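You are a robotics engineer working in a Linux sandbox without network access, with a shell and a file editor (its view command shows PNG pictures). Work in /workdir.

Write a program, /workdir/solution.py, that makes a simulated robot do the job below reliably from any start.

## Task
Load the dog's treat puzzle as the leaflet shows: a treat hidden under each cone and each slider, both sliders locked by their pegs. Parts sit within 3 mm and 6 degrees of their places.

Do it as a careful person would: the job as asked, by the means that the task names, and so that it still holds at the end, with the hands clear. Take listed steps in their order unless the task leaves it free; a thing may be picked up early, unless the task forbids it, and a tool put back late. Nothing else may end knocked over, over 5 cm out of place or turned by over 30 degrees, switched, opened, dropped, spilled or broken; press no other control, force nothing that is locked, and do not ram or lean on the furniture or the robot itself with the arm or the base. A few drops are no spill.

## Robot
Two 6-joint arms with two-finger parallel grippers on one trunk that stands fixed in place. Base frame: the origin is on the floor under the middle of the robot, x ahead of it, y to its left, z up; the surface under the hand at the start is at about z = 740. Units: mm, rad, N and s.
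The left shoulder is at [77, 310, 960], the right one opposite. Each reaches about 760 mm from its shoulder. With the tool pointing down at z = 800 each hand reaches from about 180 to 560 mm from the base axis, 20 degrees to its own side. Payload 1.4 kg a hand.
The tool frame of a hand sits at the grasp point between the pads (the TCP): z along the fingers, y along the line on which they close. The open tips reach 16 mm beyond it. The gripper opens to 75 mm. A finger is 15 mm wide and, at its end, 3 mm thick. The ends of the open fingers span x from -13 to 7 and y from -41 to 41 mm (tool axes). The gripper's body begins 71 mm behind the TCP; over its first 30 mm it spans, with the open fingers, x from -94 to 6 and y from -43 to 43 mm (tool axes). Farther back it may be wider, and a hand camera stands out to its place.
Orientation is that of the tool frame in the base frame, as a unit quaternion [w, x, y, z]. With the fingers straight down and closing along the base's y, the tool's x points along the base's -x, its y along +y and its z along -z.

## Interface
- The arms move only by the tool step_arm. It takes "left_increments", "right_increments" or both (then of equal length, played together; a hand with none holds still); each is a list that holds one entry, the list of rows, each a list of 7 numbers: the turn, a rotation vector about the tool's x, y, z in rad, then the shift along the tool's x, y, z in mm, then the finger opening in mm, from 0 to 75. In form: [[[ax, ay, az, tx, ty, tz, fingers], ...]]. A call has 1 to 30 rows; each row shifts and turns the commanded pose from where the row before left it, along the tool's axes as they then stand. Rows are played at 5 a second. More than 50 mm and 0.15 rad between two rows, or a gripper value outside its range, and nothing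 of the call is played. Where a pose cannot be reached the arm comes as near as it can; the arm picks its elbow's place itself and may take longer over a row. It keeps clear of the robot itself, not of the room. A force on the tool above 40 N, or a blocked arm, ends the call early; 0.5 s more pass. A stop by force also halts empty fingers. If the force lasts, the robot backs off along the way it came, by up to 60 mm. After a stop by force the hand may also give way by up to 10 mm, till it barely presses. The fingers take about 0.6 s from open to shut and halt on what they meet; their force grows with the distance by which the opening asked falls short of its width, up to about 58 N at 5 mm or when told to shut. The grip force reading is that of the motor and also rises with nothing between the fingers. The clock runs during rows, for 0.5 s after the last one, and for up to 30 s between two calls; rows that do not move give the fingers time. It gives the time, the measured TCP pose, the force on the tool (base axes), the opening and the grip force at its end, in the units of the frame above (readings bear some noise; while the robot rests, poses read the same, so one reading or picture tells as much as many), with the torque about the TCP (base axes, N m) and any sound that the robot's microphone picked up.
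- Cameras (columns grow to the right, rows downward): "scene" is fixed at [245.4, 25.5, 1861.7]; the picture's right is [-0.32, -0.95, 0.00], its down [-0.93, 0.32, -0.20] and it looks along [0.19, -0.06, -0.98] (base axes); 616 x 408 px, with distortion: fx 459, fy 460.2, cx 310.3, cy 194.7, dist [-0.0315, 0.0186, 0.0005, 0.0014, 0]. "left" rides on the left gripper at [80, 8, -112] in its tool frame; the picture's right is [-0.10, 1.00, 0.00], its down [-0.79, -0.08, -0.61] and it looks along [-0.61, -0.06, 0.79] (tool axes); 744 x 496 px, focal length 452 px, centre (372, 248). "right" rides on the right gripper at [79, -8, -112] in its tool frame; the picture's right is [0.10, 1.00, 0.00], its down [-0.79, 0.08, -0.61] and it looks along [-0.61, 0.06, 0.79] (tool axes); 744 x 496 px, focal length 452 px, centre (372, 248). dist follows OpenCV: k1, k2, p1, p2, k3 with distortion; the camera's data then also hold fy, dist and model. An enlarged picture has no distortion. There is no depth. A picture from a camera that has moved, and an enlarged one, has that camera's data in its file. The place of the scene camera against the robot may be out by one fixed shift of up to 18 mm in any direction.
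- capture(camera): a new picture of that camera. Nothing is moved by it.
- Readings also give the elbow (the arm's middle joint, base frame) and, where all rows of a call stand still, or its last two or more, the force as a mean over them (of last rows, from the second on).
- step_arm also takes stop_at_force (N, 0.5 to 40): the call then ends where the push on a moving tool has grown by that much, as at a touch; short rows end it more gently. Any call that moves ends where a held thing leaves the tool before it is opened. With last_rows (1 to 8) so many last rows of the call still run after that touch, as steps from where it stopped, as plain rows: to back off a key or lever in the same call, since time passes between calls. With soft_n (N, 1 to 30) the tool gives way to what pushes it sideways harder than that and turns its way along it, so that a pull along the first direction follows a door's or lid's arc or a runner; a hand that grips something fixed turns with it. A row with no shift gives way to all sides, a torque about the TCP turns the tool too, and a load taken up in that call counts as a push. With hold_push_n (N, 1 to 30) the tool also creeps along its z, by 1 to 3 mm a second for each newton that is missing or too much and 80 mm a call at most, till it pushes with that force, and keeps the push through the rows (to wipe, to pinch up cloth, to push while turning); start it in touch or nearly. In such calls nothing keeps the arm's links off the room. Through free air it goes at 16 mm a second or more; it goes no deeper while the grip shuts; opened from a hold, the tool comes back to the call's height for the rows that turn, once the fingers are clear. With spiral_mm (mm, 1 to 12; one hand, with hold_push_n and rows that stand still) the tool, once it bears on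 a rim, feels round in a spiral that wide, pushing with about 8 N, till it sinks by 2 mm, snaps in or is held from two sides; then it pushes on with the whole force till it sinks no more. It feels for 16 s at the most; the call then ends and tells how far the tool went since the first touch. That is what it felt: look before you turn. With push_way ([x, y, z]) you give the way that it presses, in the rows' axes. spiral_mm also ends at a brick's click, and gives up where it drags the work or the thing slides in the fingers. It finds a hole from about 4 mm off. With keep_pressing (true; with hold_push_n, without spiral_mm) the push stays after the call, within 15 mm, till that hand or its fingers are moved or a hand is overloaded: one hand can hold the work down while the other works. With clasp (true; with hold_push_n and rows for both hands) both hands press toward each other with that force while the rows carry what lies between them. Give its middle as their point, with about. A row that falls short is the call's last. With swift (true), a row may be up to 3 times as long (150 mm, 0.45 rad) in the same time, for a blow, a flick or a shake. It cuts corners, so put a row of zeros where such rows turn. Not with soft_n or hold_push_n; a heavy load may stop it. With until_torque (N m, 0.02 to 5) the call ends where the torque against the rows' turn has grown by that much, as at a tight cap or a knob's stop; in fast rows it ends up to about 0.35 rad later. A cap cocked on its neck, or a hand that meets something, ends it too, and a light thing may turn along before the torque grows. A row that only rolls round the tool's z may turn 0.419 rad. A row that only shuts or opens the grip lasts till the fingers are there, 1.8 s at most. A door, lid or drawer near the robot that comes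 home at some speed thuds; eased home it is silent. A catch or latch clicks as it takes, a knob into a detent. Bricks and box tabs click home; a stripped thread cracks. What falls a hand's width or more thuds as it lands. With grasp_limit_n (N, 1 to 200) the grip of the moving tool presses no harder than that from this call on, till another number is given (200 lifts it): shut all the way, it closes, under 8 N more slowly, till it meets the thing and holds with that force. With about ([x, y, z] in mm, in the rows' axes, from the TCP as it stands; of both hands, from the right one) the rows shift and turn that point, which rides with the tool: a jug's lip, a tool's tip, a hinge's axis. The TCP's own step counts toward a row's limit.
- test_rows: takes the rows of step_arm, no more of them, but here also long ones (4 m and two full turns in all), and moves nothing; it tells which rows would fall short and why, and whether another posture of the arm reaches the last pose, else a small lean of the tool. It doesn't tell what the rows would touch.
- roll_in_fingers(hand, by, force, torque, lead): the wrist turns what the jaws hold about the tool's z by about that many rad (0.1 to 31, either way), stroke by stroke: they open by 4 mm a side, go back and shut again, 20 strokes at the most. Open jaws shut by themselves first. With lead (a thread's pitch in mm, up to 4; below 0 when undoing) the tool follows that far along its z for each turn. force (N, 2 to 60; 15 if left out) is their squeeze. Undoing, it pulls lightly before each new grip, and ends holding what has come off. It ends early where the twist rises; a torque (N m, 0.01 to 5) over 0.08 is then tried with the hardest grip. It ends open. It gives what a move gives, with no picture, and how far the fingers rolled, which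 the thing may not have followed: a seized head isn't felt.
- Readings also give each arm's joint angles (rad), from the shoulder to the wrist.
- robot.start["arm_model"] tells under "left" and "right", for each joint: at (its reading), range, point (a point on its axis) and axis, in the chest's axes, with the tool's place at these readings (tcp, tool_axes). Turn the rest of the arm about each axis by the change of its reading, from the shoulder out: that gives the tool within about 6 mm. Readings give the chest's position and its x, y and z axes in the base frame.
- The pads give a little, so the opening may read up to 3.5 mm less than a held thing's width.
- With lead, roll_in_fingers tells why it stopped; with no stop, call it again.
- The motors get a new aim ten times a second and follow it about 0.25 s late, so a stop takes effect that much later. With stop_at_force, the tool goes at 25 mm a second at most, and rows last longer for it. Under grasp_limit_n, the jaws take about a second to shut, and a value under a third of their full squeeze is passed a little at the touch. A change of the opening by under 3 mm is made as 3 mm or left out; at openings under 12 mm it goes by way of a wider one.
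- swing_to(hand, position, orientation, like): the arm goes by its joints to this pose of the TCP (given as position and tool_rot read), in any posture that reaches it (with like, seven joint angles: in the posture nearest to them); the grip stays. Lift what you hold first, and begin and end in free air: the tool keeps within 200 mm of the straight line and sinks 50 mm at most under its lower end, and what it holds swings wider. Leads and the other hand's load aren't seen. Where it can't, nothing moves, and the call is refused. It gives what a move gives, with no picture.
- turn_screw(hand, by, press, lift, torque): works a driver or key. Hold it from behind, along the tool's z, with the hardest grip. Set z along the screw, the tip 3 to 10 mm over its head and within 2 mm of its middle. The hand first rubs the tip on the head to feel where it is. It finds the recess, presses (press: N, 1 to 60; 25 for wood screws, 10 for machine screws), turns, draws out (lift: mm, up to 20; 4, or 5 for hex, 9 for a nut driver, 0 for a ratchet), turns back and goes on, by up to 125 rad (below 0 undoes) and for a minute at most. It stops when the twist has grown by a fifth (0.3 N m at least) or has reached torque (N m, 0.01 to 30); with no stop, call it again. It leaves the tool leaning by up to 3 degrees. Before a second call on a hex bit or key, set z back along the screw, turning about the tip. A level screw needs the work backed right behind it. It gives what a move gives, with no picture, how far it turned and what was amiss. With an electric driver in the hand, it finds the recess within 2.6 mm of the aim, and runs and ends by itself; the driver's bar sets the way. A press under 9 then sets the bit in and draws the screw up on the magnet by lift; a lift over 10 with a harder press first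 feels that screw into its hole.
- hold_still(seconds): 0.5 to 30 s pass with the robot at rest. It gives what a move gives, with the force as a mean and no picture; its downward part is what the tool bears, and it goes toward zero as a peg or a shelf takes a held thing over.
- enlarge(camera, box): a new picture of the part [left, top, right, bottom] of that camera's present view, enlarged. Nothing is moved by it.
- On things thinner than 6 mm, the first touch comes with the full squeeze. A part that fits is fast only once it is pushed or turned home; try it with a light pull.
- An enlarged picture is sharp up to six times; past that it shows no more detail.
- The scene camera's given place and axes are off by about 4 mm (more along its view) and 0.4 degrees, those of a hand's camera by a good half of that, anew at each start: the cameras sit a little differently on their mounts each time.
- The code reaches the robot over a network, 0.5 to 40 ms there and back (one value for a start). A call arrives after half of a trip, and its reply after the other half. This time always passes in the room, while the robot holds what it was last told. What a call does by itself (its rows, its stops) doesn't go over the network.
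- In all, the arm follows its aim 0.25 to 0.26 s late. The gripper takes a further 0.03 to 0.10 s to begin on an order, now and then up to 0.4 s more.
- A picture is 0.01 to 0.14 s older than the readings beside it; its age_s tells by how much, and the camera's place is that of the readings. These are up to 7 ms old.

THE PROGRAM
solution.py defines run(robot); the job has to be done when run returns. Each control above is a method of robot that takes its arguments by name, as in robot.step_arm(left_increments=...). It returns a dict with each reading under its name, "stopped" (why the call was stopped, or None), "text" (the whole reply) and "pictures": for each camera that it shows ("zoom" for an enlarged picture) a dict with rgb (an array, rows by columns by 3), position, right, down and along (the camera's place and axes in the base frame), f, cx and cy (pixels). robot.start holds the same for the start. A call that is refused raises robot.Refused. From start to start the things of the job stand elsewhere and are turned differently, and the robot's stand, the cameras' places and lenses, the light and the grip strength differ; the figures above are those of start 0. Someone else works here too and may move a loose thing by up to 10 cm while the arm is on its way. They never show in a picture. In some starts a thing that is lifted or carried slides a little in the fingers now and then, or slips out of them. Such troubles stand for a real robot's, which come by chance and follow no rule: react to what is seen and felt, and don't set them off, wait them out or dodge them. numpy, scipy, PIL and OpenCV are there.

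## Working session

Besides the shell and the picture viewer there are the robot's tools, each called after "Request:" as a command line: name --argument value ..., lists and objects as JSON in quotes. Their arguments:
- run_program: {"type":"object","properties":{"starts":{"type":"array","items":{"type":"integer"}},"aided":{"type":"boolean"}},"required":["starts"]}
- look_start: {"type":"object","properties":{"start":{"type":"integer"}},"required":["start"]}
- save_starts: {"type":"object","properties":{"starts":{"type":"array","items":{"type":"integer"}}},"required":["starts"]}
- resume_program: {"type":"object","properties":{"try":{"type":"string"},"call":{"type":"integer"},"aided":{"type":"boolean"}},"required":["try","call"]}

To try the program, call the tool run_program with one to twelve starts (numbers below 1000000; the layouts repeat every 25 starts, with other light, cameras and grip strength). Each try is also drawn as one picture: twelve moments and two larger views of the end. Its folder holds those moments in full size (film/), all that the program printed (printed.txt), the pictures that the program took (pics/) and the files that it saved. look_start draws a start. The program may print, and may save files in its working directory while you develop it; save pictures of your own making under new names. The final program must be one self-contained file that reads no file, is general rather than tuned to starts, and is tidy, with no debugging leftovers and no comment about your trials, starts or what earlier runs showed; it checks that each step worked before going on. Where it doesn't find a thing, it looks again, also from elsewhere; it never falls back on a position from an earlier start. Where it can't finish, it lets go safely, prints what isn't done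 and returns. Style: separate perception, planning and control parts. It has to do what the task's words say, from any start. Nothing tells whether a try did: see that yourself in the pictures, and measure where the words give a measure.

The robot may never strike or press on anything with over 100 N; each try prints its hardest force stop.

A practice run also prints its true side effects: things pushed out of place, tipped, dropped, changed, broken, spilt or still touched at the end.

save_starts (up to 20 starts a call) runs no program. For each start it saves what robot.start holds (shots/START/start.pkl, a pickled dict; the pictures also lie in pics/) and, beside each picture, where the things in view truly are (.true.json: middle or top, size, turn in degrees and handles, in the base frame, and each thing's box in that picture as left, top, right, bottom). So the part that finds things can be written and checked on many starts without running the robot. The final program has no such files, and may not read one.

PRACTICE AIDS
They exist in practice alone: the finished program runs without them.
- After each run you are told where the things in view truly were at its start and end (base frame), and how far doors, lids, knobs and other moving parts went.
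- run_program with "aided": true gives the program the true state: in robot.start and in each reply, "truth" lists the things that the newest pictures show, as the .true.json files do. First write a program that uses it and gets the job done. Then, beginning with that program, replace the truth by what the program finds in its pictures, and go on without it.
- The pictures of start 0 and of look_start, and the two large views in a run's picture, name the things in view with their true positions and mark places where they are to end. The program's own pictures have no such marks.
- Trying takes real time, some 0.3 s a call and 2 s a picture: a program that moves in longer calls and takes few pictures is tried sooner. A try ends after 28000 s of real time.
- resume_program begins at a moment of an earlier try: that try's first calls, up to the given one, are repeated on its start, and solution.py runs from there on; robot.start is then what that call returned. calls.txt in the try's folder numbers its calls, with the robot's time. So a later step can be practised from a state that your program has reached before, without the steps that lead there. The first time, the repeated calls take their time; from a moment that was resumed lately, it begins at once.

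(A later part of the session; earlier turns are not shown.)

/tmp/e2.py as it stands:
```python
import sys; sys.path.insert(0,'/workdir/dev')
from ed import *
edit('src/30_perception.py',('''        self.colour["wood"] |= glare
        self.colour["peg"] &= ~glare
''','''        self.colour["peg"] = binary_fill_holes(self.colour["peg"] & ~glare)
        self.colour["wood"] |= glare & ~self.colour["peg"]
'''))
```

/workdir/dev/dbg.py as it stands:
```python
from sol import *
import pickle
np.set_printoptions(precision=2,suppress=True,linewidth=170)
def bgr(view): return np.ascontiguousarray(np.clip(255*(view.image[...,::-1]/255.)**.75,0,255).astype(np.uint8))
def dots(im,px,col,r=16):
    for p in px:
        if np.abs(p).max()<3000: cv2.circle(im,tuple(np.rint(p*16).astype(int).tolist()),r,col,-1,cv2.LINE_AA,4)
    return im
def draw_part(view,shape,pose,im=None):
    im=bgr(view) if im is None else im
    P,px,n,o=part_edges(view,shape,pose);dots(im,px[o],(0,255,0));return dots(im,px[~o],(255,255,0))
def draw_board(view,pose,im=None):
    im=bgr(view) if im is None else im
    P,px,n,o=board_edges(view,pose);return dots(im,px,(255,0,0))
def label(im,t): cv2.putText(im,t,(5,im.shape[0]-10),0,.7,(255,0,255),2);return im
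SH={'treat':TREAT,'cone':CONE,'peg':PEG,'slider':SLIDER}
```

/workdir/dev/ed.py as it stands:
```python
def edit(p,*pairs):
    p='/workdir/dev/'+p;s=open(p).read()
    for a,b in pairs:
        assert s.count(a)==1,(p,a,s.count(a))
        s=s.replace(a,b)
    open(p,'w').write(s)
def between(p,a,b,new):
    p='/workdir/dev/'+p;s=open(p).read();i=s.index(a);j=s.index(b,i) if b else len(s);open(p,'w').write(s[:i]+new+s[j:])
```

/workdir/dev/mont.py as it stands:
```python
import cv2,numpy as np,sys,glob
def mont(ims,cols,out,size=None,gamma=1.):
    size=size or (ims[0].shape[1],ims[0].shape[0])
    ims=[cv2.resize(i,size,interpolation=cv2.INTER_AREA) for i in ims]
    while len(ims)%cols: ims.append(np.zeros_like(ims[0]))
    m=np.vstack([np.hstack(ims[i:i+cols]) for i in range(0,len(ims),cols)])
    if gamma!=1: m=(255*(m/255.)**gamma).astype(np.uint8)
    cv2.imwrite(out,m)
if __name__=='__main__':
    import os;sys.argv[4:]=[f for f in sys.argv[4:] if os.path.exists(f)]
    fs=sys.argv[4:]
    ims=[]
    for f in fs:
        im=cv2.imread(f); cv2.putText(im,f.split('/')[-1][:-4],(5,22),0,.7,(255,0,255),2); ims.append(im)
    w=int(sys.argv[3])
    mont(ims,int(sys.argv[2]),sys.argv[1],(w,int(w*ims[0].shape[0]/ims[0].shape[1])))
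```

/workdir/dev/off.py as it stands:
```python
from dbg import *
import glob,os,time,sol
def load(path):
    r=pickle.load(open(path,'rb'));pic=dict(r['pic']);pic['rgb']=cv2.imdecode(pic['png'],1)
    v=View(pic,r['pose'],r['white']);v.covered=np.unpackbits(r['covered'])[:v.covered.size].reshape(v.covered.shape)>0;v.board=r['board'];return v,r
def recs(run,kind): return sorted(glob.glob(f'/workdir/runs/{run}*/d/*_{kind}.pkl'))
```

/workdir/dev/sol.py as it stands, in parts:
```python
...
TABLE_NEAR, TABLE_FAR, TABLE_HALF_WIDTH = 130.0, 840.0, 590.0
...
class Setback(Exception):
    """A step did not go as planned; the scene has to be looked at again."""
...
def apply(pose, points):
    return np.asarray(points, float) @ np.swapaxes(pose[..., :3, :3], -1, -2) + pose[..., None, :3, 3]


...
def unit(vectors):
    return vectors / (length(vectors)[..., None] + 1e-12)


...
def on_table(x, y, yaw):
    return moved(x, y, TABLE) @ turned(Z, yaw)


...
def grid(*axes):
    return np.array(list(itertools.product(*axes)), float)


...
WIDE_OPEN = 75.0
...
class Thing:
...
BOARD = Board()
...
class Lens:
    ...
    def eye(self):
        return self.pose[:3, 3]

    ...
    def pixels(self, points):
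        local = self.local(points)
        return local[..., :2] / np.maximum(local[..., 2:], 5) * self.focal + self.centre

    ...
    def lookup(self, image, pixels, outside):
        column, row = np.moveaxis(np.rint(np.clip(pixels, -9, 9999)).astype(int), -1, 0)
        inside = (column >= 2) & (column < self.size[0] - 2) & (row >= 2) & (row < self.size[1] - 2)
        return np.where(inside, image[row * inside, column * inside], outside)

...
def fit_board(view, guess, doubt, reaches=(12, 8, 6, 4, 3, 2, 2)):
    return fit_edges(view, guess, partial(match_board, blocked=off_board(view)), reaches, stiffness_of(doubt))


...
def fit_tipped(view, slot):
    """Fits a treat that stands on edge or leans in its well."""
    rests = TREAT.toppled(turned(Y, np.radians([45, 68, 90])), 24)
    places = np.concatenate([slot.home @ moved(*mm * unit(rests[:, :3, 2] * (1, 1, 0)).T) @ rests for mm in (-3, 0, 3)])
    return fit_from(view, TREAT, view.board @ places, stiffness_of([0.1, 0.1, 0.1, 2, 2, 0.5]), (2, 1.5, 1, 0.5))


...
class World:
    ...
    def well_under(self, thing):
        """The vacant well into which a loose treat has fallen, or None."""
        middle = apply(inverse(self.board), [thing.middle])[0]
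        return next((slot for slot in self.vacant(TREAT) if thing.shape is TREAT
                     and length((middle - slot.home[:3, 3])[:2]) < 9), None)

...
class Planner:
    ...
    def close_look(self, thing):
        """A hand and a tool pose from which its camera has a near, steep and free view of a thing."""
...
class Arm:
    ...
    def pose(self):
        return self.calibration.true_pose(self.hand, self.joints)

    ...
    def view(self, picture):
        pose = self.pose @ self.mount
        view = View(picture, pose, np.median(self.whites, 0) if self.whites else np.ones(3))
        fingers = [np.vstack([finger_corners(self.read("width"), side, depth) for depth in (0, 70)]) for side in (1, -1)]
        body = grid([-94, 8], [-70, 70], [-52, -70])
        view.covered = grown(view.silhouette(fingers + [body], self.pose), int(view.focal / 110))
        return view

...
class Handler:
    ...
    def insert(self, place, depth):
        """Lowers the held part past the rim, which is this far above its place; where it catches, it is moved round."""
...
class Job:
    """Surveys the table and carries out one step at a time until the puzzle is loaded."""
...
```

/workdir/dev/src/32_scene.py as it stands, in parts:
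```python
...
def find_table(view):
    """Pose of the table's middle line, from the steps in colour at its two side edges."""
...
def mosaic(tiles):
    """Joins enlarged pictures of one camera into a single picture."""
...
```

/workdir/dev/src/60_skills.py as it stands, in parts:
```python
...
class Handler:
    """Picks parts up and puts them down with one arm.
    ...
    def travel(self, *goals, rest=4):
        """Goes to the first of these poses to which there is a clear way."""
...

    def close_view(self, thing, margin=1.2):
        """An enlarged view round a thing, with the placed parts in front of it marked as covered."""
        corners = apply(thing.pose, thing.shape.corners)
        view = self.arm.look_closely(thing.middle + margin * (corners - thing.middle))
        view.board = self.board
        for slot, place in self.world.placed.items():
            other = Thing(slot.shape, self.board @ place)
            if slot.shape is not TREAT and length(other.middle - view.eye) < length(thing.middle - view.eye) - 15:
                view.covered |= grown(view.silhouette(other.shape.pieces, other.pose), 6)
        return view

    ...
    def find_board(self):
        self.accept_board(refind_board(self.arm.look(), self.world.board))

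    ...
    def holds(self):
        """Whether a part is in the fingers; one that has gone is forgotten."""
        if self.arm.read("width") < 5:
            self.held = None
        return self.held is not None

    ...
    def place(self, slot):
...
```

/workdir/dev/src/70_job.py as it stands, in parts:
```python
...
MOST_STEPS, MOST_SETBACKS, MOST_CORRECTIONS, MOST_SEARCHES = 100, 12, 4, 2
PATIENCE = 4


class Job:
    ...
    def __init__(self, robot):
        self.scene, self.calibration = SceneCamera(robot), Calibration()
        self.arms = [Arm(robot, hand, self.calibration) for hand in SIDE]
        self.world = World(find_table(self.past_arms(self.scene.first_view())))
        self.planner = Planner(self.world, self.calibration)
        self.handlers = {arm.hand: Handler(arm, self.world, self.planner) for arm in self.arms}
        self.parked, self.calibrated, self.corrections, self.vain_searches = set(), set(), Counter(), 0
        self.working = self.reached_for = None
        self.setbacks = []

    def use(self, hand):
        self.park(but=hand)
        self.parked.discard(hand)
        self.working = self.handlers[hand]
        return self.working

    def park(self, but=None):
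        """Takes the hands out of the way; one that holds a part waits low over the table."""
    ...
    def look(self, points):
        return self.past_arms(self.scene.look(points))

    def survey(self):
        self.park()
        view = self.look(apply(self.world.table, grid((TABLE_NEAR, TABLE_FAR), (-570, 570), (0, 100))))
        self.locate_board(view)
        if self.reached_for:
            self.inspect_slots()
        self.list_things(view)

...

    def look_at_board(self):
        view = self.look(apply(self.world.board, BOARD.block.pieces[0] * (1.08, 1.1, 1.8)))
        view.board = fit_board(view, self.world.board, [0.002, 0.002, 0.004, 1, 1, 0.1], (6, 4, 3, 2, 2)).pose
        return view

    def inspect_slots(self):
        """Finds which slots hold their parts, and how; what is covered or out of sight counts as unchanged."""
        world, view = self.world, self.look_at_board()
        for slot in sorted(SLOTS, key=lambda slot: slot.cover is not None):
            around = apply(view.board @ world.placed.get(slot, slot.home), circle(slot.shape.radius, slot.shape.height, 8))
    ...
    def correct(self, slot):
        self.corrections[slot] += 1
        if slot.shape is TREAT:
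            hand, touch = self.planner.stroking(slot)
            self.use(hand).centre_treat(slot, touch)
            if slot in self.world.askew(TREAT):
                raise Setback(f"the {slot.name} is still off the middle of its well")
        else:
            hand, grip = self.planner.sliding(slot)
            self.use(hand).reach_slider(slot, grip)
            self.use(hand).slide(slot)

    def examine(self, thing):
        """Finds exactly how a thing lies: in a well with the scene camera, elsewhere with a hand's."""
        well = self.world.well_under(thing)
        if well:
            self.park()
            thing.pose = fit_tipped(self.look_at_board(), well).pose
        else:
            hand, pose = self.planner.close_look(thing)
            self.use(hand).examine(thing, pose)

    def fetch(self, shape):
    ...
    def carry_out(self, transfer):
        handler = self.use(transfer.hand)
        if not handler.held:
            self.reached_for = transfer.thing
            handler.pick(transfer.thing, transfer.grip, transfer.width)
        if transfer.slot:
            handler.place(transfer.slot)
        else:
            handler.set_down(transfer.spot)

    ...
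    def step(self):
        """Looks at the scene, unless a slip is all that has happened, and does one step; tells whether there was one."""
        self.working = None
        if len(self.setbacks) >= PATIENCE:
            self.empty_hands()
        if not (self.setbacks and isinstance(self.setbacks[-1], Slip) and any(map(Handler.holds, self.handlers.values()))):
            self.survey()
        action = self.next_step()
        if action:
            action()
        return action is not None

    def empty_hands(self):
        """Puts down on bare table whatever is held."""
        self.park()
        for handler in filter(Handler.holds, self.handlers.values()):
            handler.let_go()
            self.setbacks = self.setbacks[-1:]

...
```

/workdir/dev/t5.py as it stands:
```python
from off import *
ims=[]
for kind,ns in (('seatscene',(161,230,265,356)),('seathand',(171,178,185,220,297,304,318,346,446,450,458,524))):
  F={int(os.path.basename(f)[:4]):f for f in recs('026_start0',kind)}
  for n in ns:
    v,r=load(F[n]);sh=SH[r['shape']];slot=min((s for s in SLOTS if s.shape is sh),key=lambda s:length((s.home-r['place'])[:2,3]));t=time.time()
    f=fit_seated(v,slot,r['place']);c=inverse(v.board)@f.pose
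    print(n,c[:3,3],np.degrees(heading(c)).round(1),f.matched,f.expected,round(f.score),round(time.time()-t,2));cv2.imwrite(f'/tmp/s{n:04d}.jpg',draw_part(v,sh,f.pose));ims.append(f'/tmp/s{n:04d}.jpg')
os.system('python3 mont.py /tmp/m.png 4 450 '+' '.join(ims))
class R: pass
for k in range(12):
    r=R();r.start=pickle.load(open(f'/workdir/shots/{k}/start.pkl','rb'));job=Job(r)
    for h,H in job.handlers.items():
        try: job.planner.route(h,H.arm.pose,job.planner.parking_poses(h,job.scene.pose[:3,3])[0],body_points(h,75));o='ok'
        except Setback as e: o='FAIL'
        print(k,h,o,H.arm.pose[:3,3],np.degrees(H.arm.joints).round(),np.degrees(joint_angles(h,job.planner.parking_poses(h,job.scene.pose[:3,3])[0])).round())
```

View /tmp/m.png

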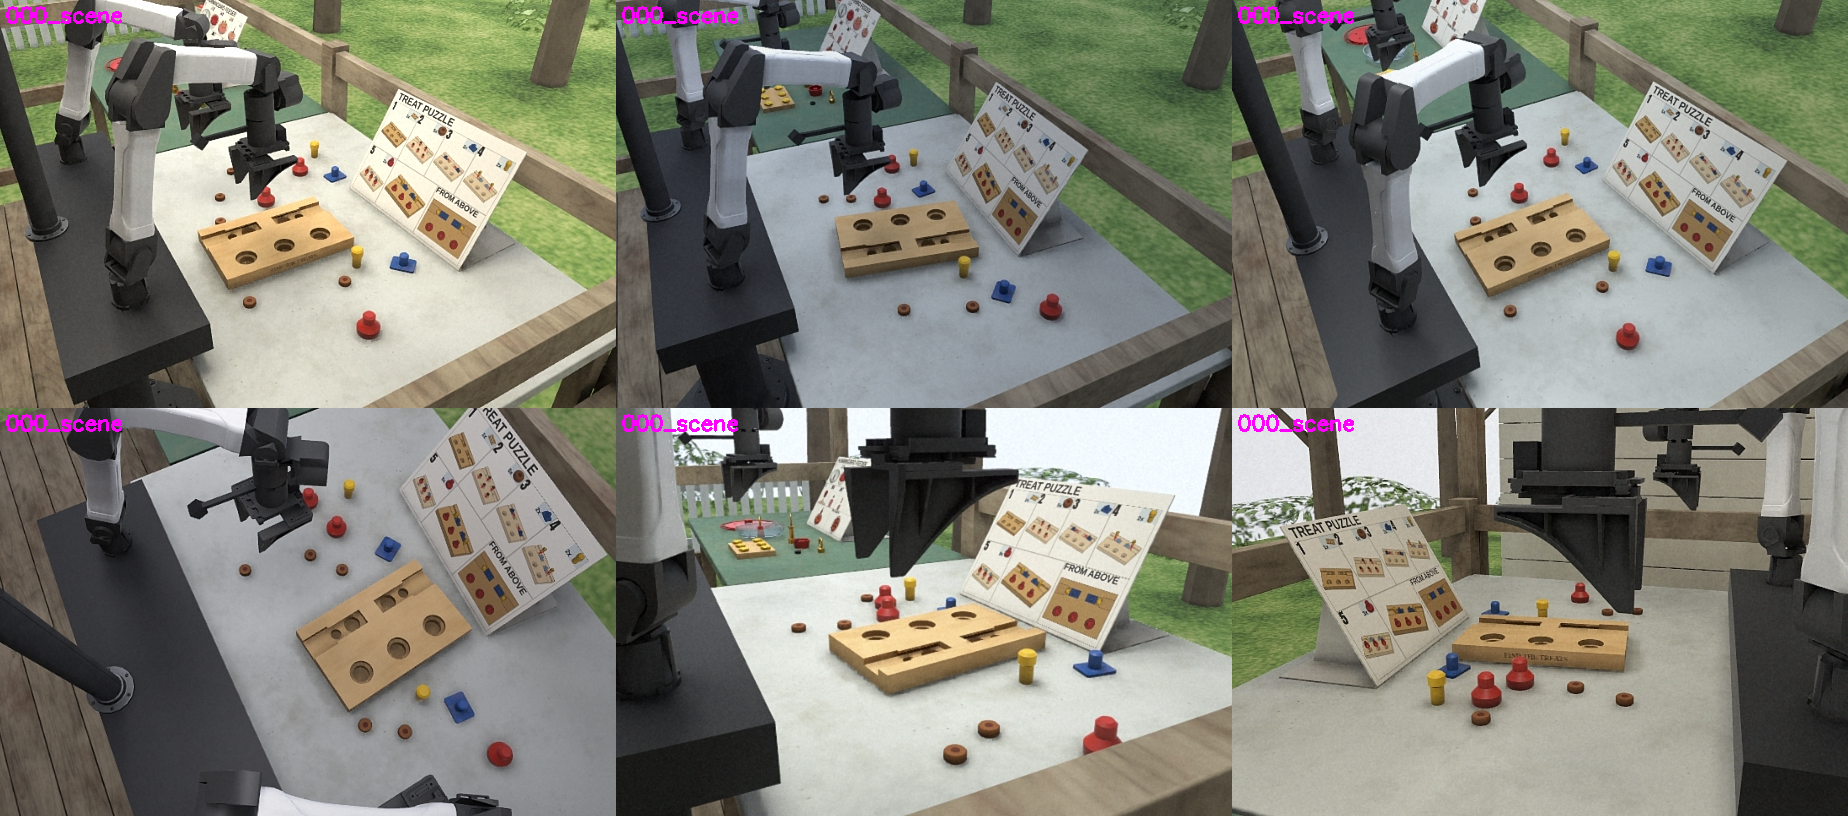

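```bash
cd /workdir/dev; cat > p1.py <<'EOF'
from ed import *
between('src/32_scene.py','def find_table(view):','def mosaic(tiles):','''def find_table(view):
    """Pose of the table's middle line, from the steps in colour at its side edges; a railing may hide the near one."""
    middles, score, bare = np.arange(-320, 100, 4.0), 0, (view.saturation < 0.13) & ~view.covered
    for side in (1, -1):
        inner, outer = (view.pixels(apply(on_table(0, middles, 0), grid(range(170, 880, 10), [side * y], [0])))
                        for y in (TABLE_HALF_WIDTH - 9, TABLE_HALF_WIDTH + 9))
        step = sum(np.abs(view.lookup(channel, inner, np.nan) - view.lookup(channel, outer, np.nan))
                   for channel in (view.light, view.saturation))
        shown = view.lookup(bare, inner, False) & ~view.lookup(view.covered, outer, True)
        score += np.nansum(np.minimum(step, 0.4) * shown, 1) * (side * (view.eye[1] - middles) < TABLE_HALF_WIDTH)
    return on_table(0, middles[score.argmax()], 0)


''')
EOF
cat ed.py; python3 p1.py; python3 build.py; cat > /tmp/t4.py <<'EOF'
import sys; sys.path.insert(0,'/workdir/dev')
from off import *
rows=[]
for d in sorted(glob.glob('/workdir/shots/*'),key=lambda d:int(d.split('/')[-1])):
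    st=pickle.load(open(d+'/start.pkl','rb'))
    class R: start=st
    j=Job(R);s=int(d.split('/')[-1])
    e=j.scene.pose[:3,3]
    rows.append((s%25,s,j.world.table[1,3],e))
for l in range(12):
    r=[x for x in rows if x[0]==l];m=np.median([x[2] for x in r])
    print(l,m,[(x[1],int(x[2]-m),x[3].round()) for x in r if abs(x[2]-m)>20 or abs(x[3][1]-m)>500],len(r))
EOF
python3 /tmp/t4.py
```

```text
def edit(p,*pairs):
    p='/workdir/dev/'+p;s=open(p).read()
    for a,b in pairs:
        assert s.count(a)==1,(p,a,s.count(a))
        s=s.replace(a,b)
    open(p,'w').write(s)
def between(p,a,b,new):
    p='/workdir/dev/'+p;s=open(p).read();i=s.index(a);j=s.index(b,i) if b else len(s);open(p,'w').write(s[:i]+new+s[j:])
0 -104.0 [(150, -28, array([  79., -880., 1101.])), (250, -32, array([ 207.,  883., 1109.]))] 9
1 -108.0 [(1, -4, array([  76.,  646., 1894.])), (176, 4, array([  80., -750., 1942.]))] 9
2 -160.0 [(2, -12, array([  -25., -1091.,  1545.])), (202, -24, array([ -23., -999., 1676.]))] 9
3 -60.0 [] 9
4 -156.0 [] 9
5 -108.0 [(155, -16, array([  65.,  576., 1917.])), (230, 4, array([ -13., -693., 1933.])), (280, 8, array([  71.,  448., 1682.]))] 9
6 -148.0 [] 9
7 -204.0 [(157, 0, array([   67., -1199.,  1599.]))] 9
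8 -4.0 [] 9
9 -60.0 [] 9
10 -52.0 [(110, 0, array([ 182., -826., 1098.])), (185, -12, array([  59.,  472., 1634.])), (235, 12, array([ 253.,  622., 1631.])), (310, -24, array([ 191., -247., 2148.]))] 13
11 -156.0 [(161, 16, array([  34.,  537., 1868.])), (286, -8, array([  76.,  439., 1679.]))] 9
```

```bash
cd /workdir/dev; cat > /tmp/t7.py <<'EOF'
import sys; sys.path.insert(0,'/workdir/dev')
from off import *
import json
rows=[]
for d in sorted(glob.glob('/workdir/shots/*'),key=lambda d:int(d.split('/')[-1])):
    st=pickle.load(open(d+'/start.pkl','rb'));s=int(d.split('/')[-1])
    e=np.array(st['pictures']['scene']['position'])
    b=np.array([430,-100,773.])
    rows.append((round(np.degrees(np.arcsin(unit(e-b)[2]))),s))
print(sorted(rows)[:30],len(rows))
EOF
python3 /tmp/t7.py; cat e2.py; cat trc.py; cat res.py
```

```text
[(18, 250), (21, 150), (23, 110), (35, 2), (36, 157), (42, 202), (49, 235), (52, 185), (54, 1), (54, 135), (54, 280), (55, 286), (56, 155), (56, 161), (57, 230), (58, 176), (67, 7), (68, 154), (68, 209), (68, 309), (69, 128), (69, 179), (70, 4), (70, 130), (70, 182), (70, 186), (70, 205), (70, 236), (70, 259), (71, 136)] 112
from trc import *
def run(robot):
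    sol.run(Proxy(robot))
"""debug monkeypatches"""
from dbg import *
import sol,time,os
LOG=open('log.txt','w',buffering=1);N=[0];TR=[None];REC={}
D=np.array([57.3,57.3,57.3,1,1,1])
def log(*a): print(f'[{N[0]}]',*a,file=LOG)
class Proxy:
    verbose=0
    def __init__(s,r): s.r=r;s.start=r.start;s.Refused=r.Refused
    def __getattr__(s,name):
        f=getattr(s.r,name)
        def g(**k):
            r=f(**k);N[0]+=1
            if 'truth' in r: TR[0]=r['truth']
            if name=='step_arm':
                h='left' if 'left_increments' in k else 'right';rows=k[h+'_increments'][0]
                o={a:b for a,b in k.items() if 'incr' not in a}
                s.last=f"  step {h[0]} n={len(rows)} t={r['time_s']:.0f} {o or ''} F={np.array(r[h+'_contact_force'])} w={r[h+'_width']} g={r[h+'_grasp_force']}"+(f" STOP {r['stopped']}" if r['stopped'] else '')
                extra=[l for l in r['text'].split('\n') if not l.startswith(('left','right','time_s','chest'))]
                extra+=[l for l in r['text'].split('\n') if 'out of reach' in l]
                if extra: log('  TEXT',' / '.join(extra)[:400])
                if getattr(s,'verbose',0): log(r['text'],[k for k in r])
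            return r
        return g
def wrap(obj,name,after=None,before=None):
    f=getattr(obj,name)
    def g(*a,**k):
        if before: before(*a,**k)
        r=f(*a,**k)
        if after: after(r,*a,**k)
        return r
    setattr(obj,name,g)
os.makedirs('d',exist_ok=True)
def sv(name,im): cv2.imwrite(f'd/{N[0]:04d}_{name}.jpg',im,[1,88])
def rec(kind,view,**k):
    pickle.dump(dict(kind=kind,n=N[0],pic=view.pic,pose=view.pose,white=view.white,covered=np.packbits(view.covered),board=view.board,**k),open(f'd/{N[0]:04d}_{kind}.pkl','wb'))
def a_view(r,self,picture,pose,white): self.pic={k:picture[k] for k in ('f','cx','cy')};self.pic['png']=cv2.imencode('.png',picture['rgb'])[1];self.white=white
wrap(View,'__init__',a_view)
wrap(Arm,'play',lambda r,s,*a,**k:log(s.robot.last,'lag',(s.reading-s.command)[:3,3],'q',np.degrees(s.joints).round()))
def a_part(f,view,shape,guess,doubt,*a,**k):
    if QUIET[0]: return
    log(f' fit {shape.name} {f.matched}/{f.expected}',change_between(guess,f.pose)*D,'at',f.pose[:3,3]);sv(shape.name,label(draw_part(view,shape,f.pose),str(N[0])));rec('part',view,shape=shape.name,guess=guess,doubt=doubt,fit=f.pose)
wrap(sol,'fit_part',a_part)
def a_board(f,view,guess,doubt,*a,**k):
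    if view.eye[2]>1200: return
    log(f' fit board {f.matched}/{f.expected}',change_between(guess,f.pose)*D);sv('board',label(draw_board(view,f.pose),str(N[0])));rec('board',view,guess=guess,doubt=doubt,fit=f.pose)
wrap(sol,'fit_board',a_board)
QUIET=[0]
def a_slide(r,v,sh,g,*a):
    if not QUIET[0]: log(' slide',(r.pose-g)[:3,3],round(r.share,2));sv('look',draw_part(v,sh,r.pose));rec('look',v,shape=sh.name,guess=g)
wrap(sol,'slide_onto',a_slide)
def a_search(f,view,shape,guesses,doubt):
    QUIET[0]=0;g=guesses[len(guesses)//2];log(f' SEARCH {shape.name} {f.matched}/{f.expected}',change_between(g,f.pose)*D);sv('search',label(draw_part(view,shape,f.pose),str(N[0])));rec('search',view,shape=shape.name,guesses=guesses,doubt=doubt,fit=f.pose)
wrap(sol,'search_part',a_search,lambda *a:QUIET.__setitem__(0,1))
wrap(sol,'refind_board',lambda f,view,guess:(log(f' refind board {f.matched}/{f.expected}',change_between(guess,f.pose)*D),sv('board',label(draw_board(view,f.pose),str(N[0]))),rec('refind',view,guess=guess,fit=f.pose)))
wrap(sol,'fingertip_shift',lambda r,v,tool,o:(log(' tips',r),sv('tips',bgr(v)),rec('tips',v,tool=tool,opening=o)))
def tilt(g): return int(round(np.degrees(np.arctan2(-g[2,0],-g[2,2]))))
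wrap(Planner,'next_transfer',lambda t,s,*a,**k:log('TRANSFER',t and (t.hand,t.thing.shape.name,t.thing.pose[:3,3],'tilt',tilt(t.grip),t.slot and t.slot.name,round(t.cost,2))))
wrap(Planner,'retrieval',lambda t,s,*a,**k:log('NO RETRIEVAL') if t is None else log('RIGHTING',t.hand,'width',t.width,t.thing.shape.name,t.thing.middle,'lean',np.degrees(lean(t.thing.pose)).round(),'grip tilt',tilt(t.grip),'world tilt',tilt(t.thing.pose@t.grip),'to',t.spot[:3,3],'lean',np.degrees(lean(t.spot)).round(),round(t.cost,2)))
wrap(Handler,'examine',lambda r,s,t,p:log('EXAMINED',s.hand,t.shape.name,t.middle,'axis',t.pose[:3,2],t in s.world.loose))
def a_held(r,s,*a,**k):
    if s.held is None: return
    h=s.held.pose;p=s.arm.pose@h;o=''
    if s.board is not None: b=inverse(s.board)@p;o=f'on board {b[:3,3]} axis {b[:2,2]*57.3} yaw {np.degrees(heading(b)):.1f}'
    log('  held',h[:3,3],'ax',h[:3,2],o)
wrap(Handler,'check_held',a_held)
def truth_on_board():
    T=TR[0] or [];b=[t for t in T if 'board' in t['name']]
    if not b: return
    B=on_table(*b[0]['centre'][:2],np.radians(b[0]['yaw']));o=[]
    for t in T:
        p=apply(inverse(B),[t['centre']])[0]
        if t is not b[0] and abs(p[0])<170 and abs(p[1])<110: o.append(f"{t['name'].split()[-1]} {p.round(1)} t{t['tilt']}")
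    log('  TRUTH board',b[0]['centre'],b[0]['yaw'],'; '.join(o))
def a_survey(r,s,*a,**k):
    w=s.world;log('SURVEY board',w.board[:2,3],np.degrees(heading(w.board)).round(1),[(t.shape.name[0]+('' if t.upright else f'/{np.degrees(lean(t.pose)):.0f}')+'B'*int(t.on_board),*t.middle[:2].round().astype(int).tolist()) for t in w.loose],'placed',' '.join(f'{x.shape.name[0]}{w.offset(x).round(1)}' for x in w.placed));truth_on_board()
wrap(Job,'survey',a_survey)
def odd():
    o=[(t['name'].split()[-1],t['centre'],t['tilt']) for t in TR[0] or [] if t.get('tilt',0)>8]
    if o: log('  TILTED',o)
wrap(Job,'survey',lambda *a:odd())
wrap(SceneCamera,'look',lambda v,s,p:(sv('scene',bgr(v)),rec('scene',v)))
wrap(Handler,'look_around',lambda r,s,p:log('LOOK_AROUND',s.hand,p[:3,3],[(t.shape.name[0],*t.pose[:3,3].round().astype(int).tolist()) for t in s.world.loose]))
for n in ('pick','place','set_down','release','align','insert','slide','centre_treat','reach_slider','let_go','seat'): wrap(Handler,n,before=lambda s,*a,n=n,**k:log(n.upper()))
_init=Setback.__init__
def _sb(s,*a): log('SETBACK',*a);_init(s,*a)
Setback.__init__=_sb
def ready(job,hands):
    for h in hands:
        for k in range(3):
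            job.park();job.survey()
            try: job.calibrate(h);break
            except Setback: pass

wrap(Arm,'stir',before=lambda s,r:log('STIR',r))

JOB=[None]
wrap(Job,'__init__',lambda r,s,*a:JOB.__setitem__(0,s))
class Pk(pickle.Pickler):
    def persistent_id(s,o):
        if isinstance(o,Proxy): return ('robot',0)
        if isinstance(o,Slot): return ('slot',o.name)
        if isinstance(o,Shape): return ('shape',o.name)
        if isinstance(o,np.ndarray) and o.ndim==3 and o.dtype==np.uint8: return ('img',o.shape)
def snap(tag,*extra):
    os.makedirs('state',exist_ok=True);Pk(open(f'state/{N[0]:04d}_{tag}.pkl','wb')).dump((JOB[0],extra))
def restore(robot,path):
    class U(pickle.Unpickler):
        def persistent_load(s,p): return robot if p[0]=='robot' else np.zeros(p[1],np.uint8) if p[0]=='img' else SH[p[1]] if p[0]=='shape' else [x for x in SLOTS if x.name==p[1]][0]
    job,extra=U(open(path,'rb')).load();job.world.platform=job.calibration.robot_pose;JOB[0]=job;N[0]=int(os.path.basename(path)[:4]);return job,extra
wrap(Job,'step',before=lambda s:snap('step'))
wrap(Handler,'place',before=lambda s,slot:snap('place',s,slot),after=lambda r,s,slot:snap('placed',s,slot))

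def a_seat(f,view,slot,place):
    shape=slot.shape
    b=inverse(view.board)@f.pose;cov=coverage(view,shape,f.pose);who='scene' if view.eye[2]>1200 else 'hand'
    log(f' seated {who} {shape.name} {f.matched}/{f.expected} score {f.score:.0f} cov {cov:.2f}',b[:3,3],np.degrees(heading(b)).round(1));
    if who=='hand': sv('seat'+who,label(draw_part(view,shape,f.pose,draw_board(view,view.board)),str(N[0])));rec('seat'+who,view,shape=shape.name,slot=slot.name,place=place,fit=f.pose)
wrap(sol,'fit_seated',a_seat)
wrap(Planner,'stroking',lambda r,s,slot:log('STROKING',slot.name,r[0],tilt(r[1]),np.degrees(bearing(r[1])).round()))
wrap(Planner,'sliding',lambda r,s,slot:log('SLIDING',slot.name,r[0],tilt(r[1]),np.degrees(bearing(r[1])).round()))
wrap(sol,'fit_tipped',lambda f,view,slot:(log(f' tipped {f.matched}/{f.expected}',apply(inverse(view.board)@f.pose,[(0,0,6)]),f.pose[:3,2]),sv('tipped',label(draw_part(view,TREAT,f.pose),str(N[0])))))
wrap(Handler,'drag',before=lambda s,c,g:log('DRAG',g))
def a_track(r,s):
    if s.arm.opening==0 and not s.held: log('  tip',(inverse(s.board)@s.arm.pose@moved(5.5,0,TIP))[:3,3])
wrap(Handler,'track_board',a_track)
import sys,os
os.system('python3 /workdir/dev/build.py')
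run,n=sys.argv[1:3]
open('/workdir/solution.py','w').write(f'''import sys
sys.path.insert(0,'/workdir/dev')
from trc import *
def run(robot):
    job,_=restore(Proxy(robot),'/workdir/runs/{run}/state/{int(n):04d}_step.pkl')
    job.setbacks=[]
    {sys.argv[3] if len(sys.argv)>3 else 'pass'}
    job.do()
''')
```

```bash
cd /workdir/dev; cat > p1.py <<'EOF'
from ed import *
edit('src/70_job.py',
('PATIENCE = 4\n','PATIENCE = 4\nSTEEP_VIEW = np.radians(45)\n'),
('self.working = self.reached_for = None','self.working = self.reached_for = self.worked_at = None'),
('''        if self.reached_for:
            self.inspect_slots()
''','''        if self.worked_at and not self.holding():
            self.inspect_slots(self.look_at_board(self.worked_at))
'''),
('''    def use(self, hand):''','''    def holding(self):
        return [handler for handler in self.handlers.values() if handler.holds()]

    def use(self, hand):'''),
('''    def look_at_board(self):
        view = self.look(apply(self.world.board, BOARD.block.pieces[0] * (1.08, 1.1, 1.8)))
        view.board = fit_board(view, self.world.board, [0.002, 0.002, 0.004, 1, 1, 0.1], (6, 4, 3, 2, 2)).pose
        return view

    def inspect_slots(self):
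        """Finds which slots hold their parts, and how; what is covered or out of sight counts as unchanged."""
        world, view = self.world, self.look_at_board()
''','''    def look_at_board(self, slot):
        """A close view of the board; if the scene camera is too low to see into wells, a hand's view of this slot."""
        board = self.world.board
        if unit(self.scene.pose[:3, 3] - board[:3, 3])[2] < np.sin(STEEP_VIEW):
            thing = Thing(slot.shape, board @ self.world.placed.get(slot, slot.home))
            hand, pose = self.planner.close_look(thing)
            return self.use(hand).look_down_on(thing, pose)
        self.park()
        view = self.look(apply(board, BOARD.block.pieces[0] * (1.08, 1.1, 1.8)))
        view.board = fit_board(view, board, [0.002, 0.002, 0.004, 1, 1, 0.1], (6, 4, 3, 2, 2)).pose
        return view

    def inspect_slots(self, view):
        """Finds which slots hold their parts, and how; what is covered or out of sight counts as unchanged."""
        world = self.world
'''),
('''        self.corrections[slot] += 1
''','''        self.corrections[slot] += 1
        self.worked_at = slot
'''),
('''        """Finds exactly how a thing lies: in a well with the scene camera, elsewhere with a hand's."""
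        well = self.world.well_under(thing)
        if well:
            self.park()
            thing.pose = fit_tipped(self.look_at_board(), well).pose
        else:
            hand, pose = self.planner.close_look(thing)
            self.use(hand).examine(thing, pose)
''','''        """Finds exactly how a thing lies; a treat that has fallen flat into a well is in its place."""
        well = self.world.well_under(thing)
        if well is None:
            hand, pose = self.planner.close_look(thing)
            self.use(hand).examine(thing, pose)
            return
        view = self.look_at_board(well)
        self.inspect_slots(view)
        if well in self.world.placed:
            self.world.loose.remove(thing)
            raise Setback("a treat has fallen into a well")
        thing.pose = fit_tipped(view, well).pose
'''),
('''        if transfer.slot:
            handler.place''','''        if transfer.slot:
            self.worked_at = transfer.slot
            handler.place'''),
('isinstance(self.setbacks[-1], Slip) and any(map(Handler.holds, self.handlers.values()))):','isinstance(self.setbacks[-1], Slip) and self.holding()):'),
('for handler in filter(Handler.holds, self.handlers.values()):','for handler in self.holding():'),
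)
edit('src/60_skills.py',
('''    def close_view(self, thing, margin=1.2):''','''    def look_down_on(self, thing, pose):
        """An enlarged view, from this tool pose, round a thing on the board."""
        self.arm.opening = WIDE_OPEN
        self.travel(pose, rest=6)
        self.find_board()
        return self.close_view(thing, 4)

    def close_view(self, thing, margin=1.2):'''))
EOF
python3 p1.py; python3 build.py e2; python3 -c "import sol"
```

```text
(no output)
```

Request:
run_program --starts '[110,150,250,157,202,259]' --aided true

```text
start 110: the program ran to its end; ended at 912 s after 644 calls; force stops 0; side effects: none; picture: runs/050_start110/film.png
truly, at the start (base frame, mm): puzzle board middle [619.0, -71.0, 756.0], turned -91.0 degrees; round dog treat middle [432.0, 181.0, 746.0], turned -31.0 degrees; round dog treat middle [596.0, 315.0, 746.0], turned -59.0 degrees; round dog treat middle [488.0, 220.0, 746.0], turned 74.0 degrees; round dog treat middle [364.0, -207.0, 746.0], turned -64.0 degrees; round dog treat middle [336.0, -288.0, 746.0], turned -171.0 degrees; puzzle cone middle [461.0, 76.0, 764.0], turned 52.0 degrees; puzzle cone middle [552.0, 220.0, 764.0], turned -75.0 degrees; puzzle cone middle [633.0, -306.0, 764.0], turned -9.0 degrees; puzzle slider middle [565.0, 141.0, 756.0], turned 0.0 degrees; locking peg middle [739.0, 220.0, 765.0], turned 104.0 degrees; puzzle slider middle [730.0, -334.0, 756.0], turned -94.0 degrees; locking peg middle [506.0, -321.0, 765.0], turned -73.0 degrees
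truly, at the end (base frame, mm): puzzle board middle [619.0, -71.0, 756.0], turned -91.0 degrees; round dog treat middle [570.0, -70.0, 754.0], turned 14.0 degrees; puzzle cone middle [567.0, -165.0, 786.0], turned 1.0 degrees; puzzle cone middle [571.0, 26.0, 786.0], turned -106.0 degrees; puzzle cone middle [633.0, -306.0, 764.0], turned -9.0 degrees; puzzle slider middle [670.0, -24.0, 778.0], turned 89.0 degrees; locking peg middle [671.0, 18.0, 773.0], turned 83.0 degrees; puzzle slider middle [669.0, -119.0, 778.0], turned -91.0 degrees; locking peg middle [667.0, -162.0, 773.0], turned -85.0 degrees
Looking again: the board is not to be seen.
Looking again: the board is not to be seen.
Looking again: the board is not to be seen.
Looking again: the board is not to be seen.
Looking again: the board is not to be seen.
Looking again: the board is not to be seen.
Looking again: the board is not to be seen.
Looking again: the board is not to be seen.
Looking again: the board is not to be seen.
Looking again: the board is not to be seen.
Looking again: the board is not to be seen.
Looking again: the board is not to be seen.
Not done: the cone 2 is not in its place.

start 150: the program ran to its end; ended at 973 s after 722 calls; force stops 0; side effects: none; picture: runs/050_start150/film.png
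truly, at the start (base frame, mm): puzzle board middle [509.0, -101.0, 756.0], turned -173.0 degrees; round dog treat middle [400.0, 80.0, 746.0], turned 7.0 degrees; round dog treat middle [316.0, 102.0, 746.0], turned 156.0 degrees; round dog treat middle [504.0, 226.0, 746.0], turned 102.0 degrees; round dog treat middle [436.0, -370.0, 746.0], turned 73.0 degrees; round dog treat middle [370.0, -400.0, 746.0], turned 121.0 degrees; puzzle cone middle [495.0, 86.0, 764.0], turned 66.0 degrees; puzzle cone middle [522.0, 163.0, 764.0], turned -75.0 degrees; puzzle cone middle [530.0, -473.0, 764.0], turned 51.0 degrees; puzzle slider middle [630.0, 67.0, 756.0], turned -99.0 degrees; locking peg middle [594.0, 189.0, 765.0], turned -15.0 degrees; puzzle slider middle [694.0, -287.0, 756.0], turned -8.0 degrees; locking peg middle [569.0, -272.0, 765.0], turned -97.0 degrees
truly, at the end (base frame, mm): puzzle board middle [509.0, -101.0, 756.0], turned -173.0 degrees; round dog treat middle [501.0, -51.0, 754.0], turned 99.0 degrees; puzzle cone middle [597.0, -40.0, 786.0], turned 104.0 degrees; puzzle cone middle [409.0, -63.0, 786.0], turned -68.0 degrees; puzzle cone middle [502.0, -51.0, 786.0], turned 68.0 degrees; puzzle slider middle [467.0, -156.0, 778.0], turned -173.0 degrees; locking peg middle [426.0, -162.0, 773.0], turned 2.0 degrees; puzzle slider middle [562.0, -145.0, 778.0], turned 7.0 degrees; locking peg middle [604.0, -140.0, 773.0], turned -60.0 degrees
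Looking again: the slider has shifted in the fingers.
Looking again: the right arm's move ended early (stopped in row 4 (right hand): the held thing left the tool; the commanded pose is now the measured one).
The puzzle is loaded.

start 250: the program ran to its end; ended at 877 s after 714 calls; force stops 0; side effects: none; picture: runs/050_start250/film.png
truly, at the start (base frame, mm): puzzle board middle [509.0, -101.0, 756.0], turned -173.0 degrees; round dog treat middle [400.0, 80.0, 746.0], turned 7.0 degrees; round dog treat middle [316.0, 102.0, 746.0], turned 156.0 degrees; round dog treat middle [504.0, 226.0, 746.0], turned 102.0 degrees; round dog treat middle [436.0, -370.0, 746.0], turned 73.0 degrees; round dog treat middle [370.0, -400.0, 746.0], turned 121.0 degrees; puzzle cone middle [495.0, 86.0, 764.0], turned 66.0 degrees; puzzle cone middle [522.0, 163.0, 764.0], turned -75.0 degrees; puzzle cone middle [530.0, -473.0, 764.0], turned 51.0 degrees; puzzle slider middle [630.0, 67.0, 756.0], turned -99.0 degrees; locking peg middle [594.0, 189.0, 765.0], turned -15.0 degrees; puzzle slider middle [694.0, -287.0, 756.0], turned -8.0 degrees; locking peg middle [569.0, -272.0, 765.0], turned -97.0 degrees
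truly, at the end (base frame, mm): puzzle board middle [509.0, -101.0, 756.0], turned -173.0 degrees; round dog treat middle [502.0, -52.0, 754.0], turned 98.0 degrees; puzzle cone middle [597.0, -41.0, 786.0], turned 52.0 degrees; puzzle cone middle [408.0, -64.0, 786.0], turned -147.0 degrees; puzzle cone middle [502.0, -52.0, 786.0], turned 58.0 degrees; puzzle slider middle [468.0, -157.0, 778.0], turned -173.0 degrees; locking peg middle [425.0, -162.0, 773.0], turned 1.0 degrees; puzzle slider middle [563.0, -145.0, 778.0], turned 7.0 degrees; locking peg middle [604.0, -140.0, 773.0], turned -60.0 degrees
Looking again: the board is not to be seen.
Looking again: the board is not to be seen.
Looking again: the board is not to be seen.
Looking again: the board is not to be seen.
Looking again: the board is not to be seen.
Looking again: the board is not to be seen.
Looking again: the board is not to be seen.
Looking again: the board is not to be seen.
Looking again: the board is not to be seen.
Looking again: the board is not to be seen.
Looking again: the board is not to be seen.
Looking again: the board is not to be seen.
The puzzle is loaded.

start 157: the program ran to its end; ended at 932 s after 637 calls; force stops 0; side effects: none; picture: runs/050_start157/film.png
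truly, at the start (base frame, mm): puzzle board middle [482.0, -205.0, 756.0], turned 169.0 degrees; round dog treat middle [419.0, 22.0, 746.0], turned -39.0 degrees; round dog treat middle [349.0, 51.0, 746.0], turned -110.0 degrees; round dog treat middle [437.0, 208.0, 746.0], turned -31.0 degrees; round dog treat middle [387.0, -422.0, 746.0], turned -109.0 degrees; round dog treat middle [525.0, -476.0, 746.0], turned -103.0 degrees; puzzle cone middle [492.0, -28.0, 764.0], turned -65.0 degrees; puzzle cone middle [583.0, 126.0, 764.0], turned 171.0 degrees; puzzle cone middle [671.0, -555.0, 764.0], turned 73.0 degrees; puzzle slider middle [620.0, -20.0, 756.0], turned 7.0 degrees; locking peg middle [654.0, 124.0, 765.0], turned -2.0 degrees; puzzle slider middle [611.0, -463.0, 756.0], turned -136.0 degrees; locking peg middle [557.0, -375.0, 765.0], turned -89.0 degrees; flower block middle [365.0, 765.0, 749.0], turned -90.0 degrees
truly, at the end (base frame, mm): puzzle board middle [482.0, -205.0, 756.0], turned 169.0 degrees; round dog treat middle [492.0, -156.0, 754.0], turned -153.0 degrees; puzzle cone middle [585.0, -175.0, 786.0], turned -56.0 degrees; puzzle cone middle [398.0, -138.0, 786.0], turned 149.0 degrees; puzzle cone middle [491.0, -157.0, 786.0], turned 143.0 degrees; puzzle slider middle [521.0, -264.0, 778.0], turned -11.0 degrees; locking peg middle [383.0, -238.0, 773.0], turned -14.0 degrees; puzzle slider middle [425.0, -245.0, 778.0], turned 170.0 degrees; locking peg middle [561.0, -272.0, 773.0], turned -51.0 degrees
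Looking again: the cone is not where it should be.
The puzzle is loaded.

start 202: the program ran to its end; ended at 898 s after 629 calls; force stops 0; side effects: none; picture: runs/050_start202/film.png
truly, at the start (base frame, mm): puzzle board middle [425.0, -155.0, 756.0], turned -1.0 degrees; round dog treat middle [342.0, -10.0, 746.0], turned -68.0 degrees; round dog treat middle [384.0, 99.0, 746.0], turned 17.0 degrees; round dog treat middle [465.0, 214.0, 746.0], turned -79.0 degrees; round dog treat middle [286.0, -310.0, 746.0], turned -41.0 degrees; round dog treat middle [496.0, -354.0, 746.0], turned -54.0 degrees; puzzle cone middle [485.0, 19.0, 764.0], turned 107.0 degrees; puzzle cone middle [641.0, 115.0, 764.0], turned 65.0 degrees; puzzle cone middle [460.0, -495.0, 764.0], turned 33.0 degrees; puzzle slider middle [718.0, 44.0, 756.0], turned 4.0 degrees; locking peg middle [727.0, 179.0, 765.0], turned -6.0 degrees; puzzle slider middle [646.0, -369.0, 756.0], turned -48.0 degrees; locking peg middle [552.0, -317.0, 765.0], turned -88.0 degrees
truly, at the end (base frame, mm): puzzle board middle [425.0, -155.0, 756.0], turned -1.0 degrees; puzzle cone middle [519.0, -206.0, 786.0], turned 116.0 degrees; puzzle cone middle [329.0, -203.0, 786.0], turned 3.0 degrees; puzzle cone middle [425.0, -204.0, 786.0], turned 72.0 degrees; puzzle slider middle [379.0, -104.0, 778.0], turned 177.0 degrees; locking peg middle [517.0, -107.0, 773.0], turned -56.0 degrees; puzzle slider middle [474.0, -105.0, 778.0], turned -1.0 degrees; locking peg middle [337.0, -103.0, 773.0], turned -119.0 degrees
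Looking again: the left arm's move ended early (stopped in row 5 (left hand): the held thing left the tool; the commanded pose is now the measured one).
The puzzle is loaded.

start 259: the program ran to its end; ended at 819 s after 636 calls; force stops 0; side effects: none; picture: runs/050_start259/film.png
truly, at the start (base frame, mm): puzzle board middle [496.0, -104.0, 756.0], turned 6.0 degrees; round dog treat middle [491.0, 74.0, 746.0], turned 129.0 degrees; round dog treat middle [443.0, 142.0, 746.0], turned -142.0 degrees; round dog treat middle [290.0, 175.0, 746.0], turned -98.0 degrees; round dog treat middle [365.0, -258.0, 746.0], turned -113.0 degrees; round dog treat middle [430.0, -305.0, 746.0], turned 157.0 degrees; puzzle cone middle [530.0, 177.0, 764.0], turned -71.0 degrees; puzzle cone middle [507.0, 279.0, 764.0], turned -155.0 degrees; puzzle cone middle [574.0, -428.0, 764.0], turned 15.0 degrees; puzzle slider middle [614.0, 75.0, 756.0], turned -149.0 degrees; locking peg middle [604.0, 253.0, 765.0], turned -2.0 degrees; puzzle slider middle [557.0, -313.0, 756.0], turned 86.0 degrees; locking peg middle [495.0, -257.0, 765.0], turned 31.0 degrees
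truly, at the end (base frame, mm): puzzle board middle [496.0, -104.0, 756.0], turned 6.0 degrees; puzzle cone middle [502.0, -153.0, 786.0], turned -115.0 degrees; puzzle cone middle [407.0, -164.0, 786.0], turned 151.0 degrees; puzzle cone middle [595.0, -144.0, 786.0], turned 91.0 degrees; puzzle slider middle [443.0, -59.0, 778.0], turned -174.0 degrees; locking peg middle [401.0, -63.0, 773.0], turned 14.0 degrees; puzzle slider middle [538.0, -49.0, 778.0], turned -174.0 degrees; locking peg middle [581.0, -44.0, 773.0], turned -13.0 degrees
Looking again: the treat is not where it should be.
The puzzle is loaded.
```

```bash
cd /workdir/dev; for s in 110 250; do ls ../runs/050_start$s/d/*_scene.pkl | tail -14 | head -3; grep -n "fit board\|SURVEY\|SETBACK" ../runs/050_start$s/log.txt | tail -8 | cut -c1-200; done; python3 mont.py /tmp/m.png 1 1300 $(ls ../runs/050_start110/d/*_scene.jpg | tail -1) $(ls ../runs/050_start250/d/*_scene.jpg | tail -1); cat /tmp/t6.py; cat /tmp/t5.py
```

```text
../runs/050_start110/d/0512_scene.pkl
../runs/050_start110/d/0556_scene.pkl
../runs/050_start110/d/0600_scene.pkl
990:[644]  fit board 1/186 [-0.   -0.    0.01 -0.08  0.01 -0.  ]
991:[644]  fit board 2/191 [ 0.   -0.   -0.52  1.48  2.84  0.  ]
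992:[644]  fit board 0/159 [ 0. -0.  0.  0.  0.  0.]
993:[644]  fit board 24/253 [ 0.02 -0.01 -1.47 -4.87 -8.85 -0.  ]
994:[644]  fit board 15/237 [ 0.03 -0.01  4.15 -0.63 -2.71  0.  ]
995:[644]  fit board 80/253 [-0.01 -0.08  0.03 -2.08 -1.93 -0.  ]
996:[644]  fit board 76/285 [-0.   -0.05  0.09 -2.23 -1.91 -0.  ]
997:[644] SETBACK the board is not to be seen
../runs/050_start250/d/0602_scene.pkl
../runs/050_start250/d/0635_scene.pkl
../runs/050_start250/d/0670_scene.pkl
975:[710]  fit board 161/325 [-0.41  0.13 -0.29  0.01  2.12  0.  ]
976:[710]  fit board 194/236 [-0.41  0.12 -0.29 -0.01  2.12 -0.  ]
977:[710] SETBACK the board is not to be seen
978:[714]  fit board 163/326 [-0.34  0.05 -1.82 -5.6   7.78 -0.  ]
979:[714]  fit board 197/236 [-0.34  0.04 -1.82 -5.65  7.77 -0.  ]
980:[714]  fit board 163/326 [-0.43  0.22 -0.61  0.26  2.06 -0.  ]
981:[714]  fit board 199/236 [-0.43  0.22 -0.61  0.27  2.06 -0.  ]
982:[714] SETBACK the board is not to be seen
exec(open('/tmp/t5.py').read().split("if __name__")[0])
for s in (110,150,250,157,259):
    job=job_of(glob.glob(f'/workdir/runs/049_start{s}/state/*survey.pkl')[0])
    v,r=load(f'/workdir/runs/049_start{s}/d/0006_scene.pkl')
    w=job.world
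    for hand, handler in job.handlers.items():
        v.covered |= v.silhouette(arm_pieces(hand, job.calibration.true_joints(hand, handler.arm.pose)), np.eye(4))
    w.mask_surroundings(v,1);t0=time.time()
    f=find_board(v,[0.005,0.005,0.1,15,15,12])
    print(s,f and (f.pose[:3,3],np.degrees(heading(f.pose)),f.matched,f.expected),time.time()-t0)
    if not f: continue
    v.pose=raised(v.pose,TABLE-f.pose[2,3]);w.board=on_table(*f.pose[:2,3],heading(f.pose))
    L=w.find_loose(v,SHAPES,2)
    print('  ',[(t.shape.name[0]+('' if t.upright else '/'),*t.middle[:2].round().astype(int).tolist()) for t in L])
    im=draw_board(v,w.board)
    for t in L: draw_part(v,t.shape,t.pose,im)
    m=v.silhouette(RAILING.pieces,w.table);im[m]=im[m]*0.5+np.array([60,0,0])
    cv2.imwrite(f'/tmp/s{s}.png',im)
import sys; sys.path.insert(0,'/workdir/dev')
from off import *
def job_of(path):
    class U(pickle.Unpickler):
        def persistent_load(s,p): return None if p[0]=='robot' else np.zeros(p[1],np.uint8) if p[0]=='img' else SH[p[1]] if p[0]=='shape' else [x for x in SLOTS if x.name==p[1]][0]
    return U(open(path,'rb')).load()[0]
if __name__=='__main__':
  for s in (110,150,250,259):
    job=job_of(glob.glob(f'/workdir/runs/049_start{s}/state/*survey.pkl')[0])
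    v,r=load(f'/workdir/runs/049_start{s}/d/0006_scene.pkl')
    w=job.world
    for hand, handler in job.handlers.items():
        v.covered |= v.silhouette(arm_pieces(hand, job.calibration.true_joints(hand, handler.arm.pose)), np.eye(4))
    w.mask_surroundings(v,1)
    im=bgr(v);im[v.covered]=im[v.covered]*0.5+np.array([60,0,0])
    wood=opened(v.colour['wood']&~v.covered,2)
    cs,_=cv2.findContours(wood.astype(np.uint8),cv2.RETR_LIST,1);cv2.drawContours(im,cs,-1,(0,255,0),1)
    print(s,v.size,w.table[1,3],None if w.leaflet is None else (w.leaflet[:2,3],heading(w.leaflet)))
    cv2.imwrite(f'/tmp/s{s}.png',im)
```

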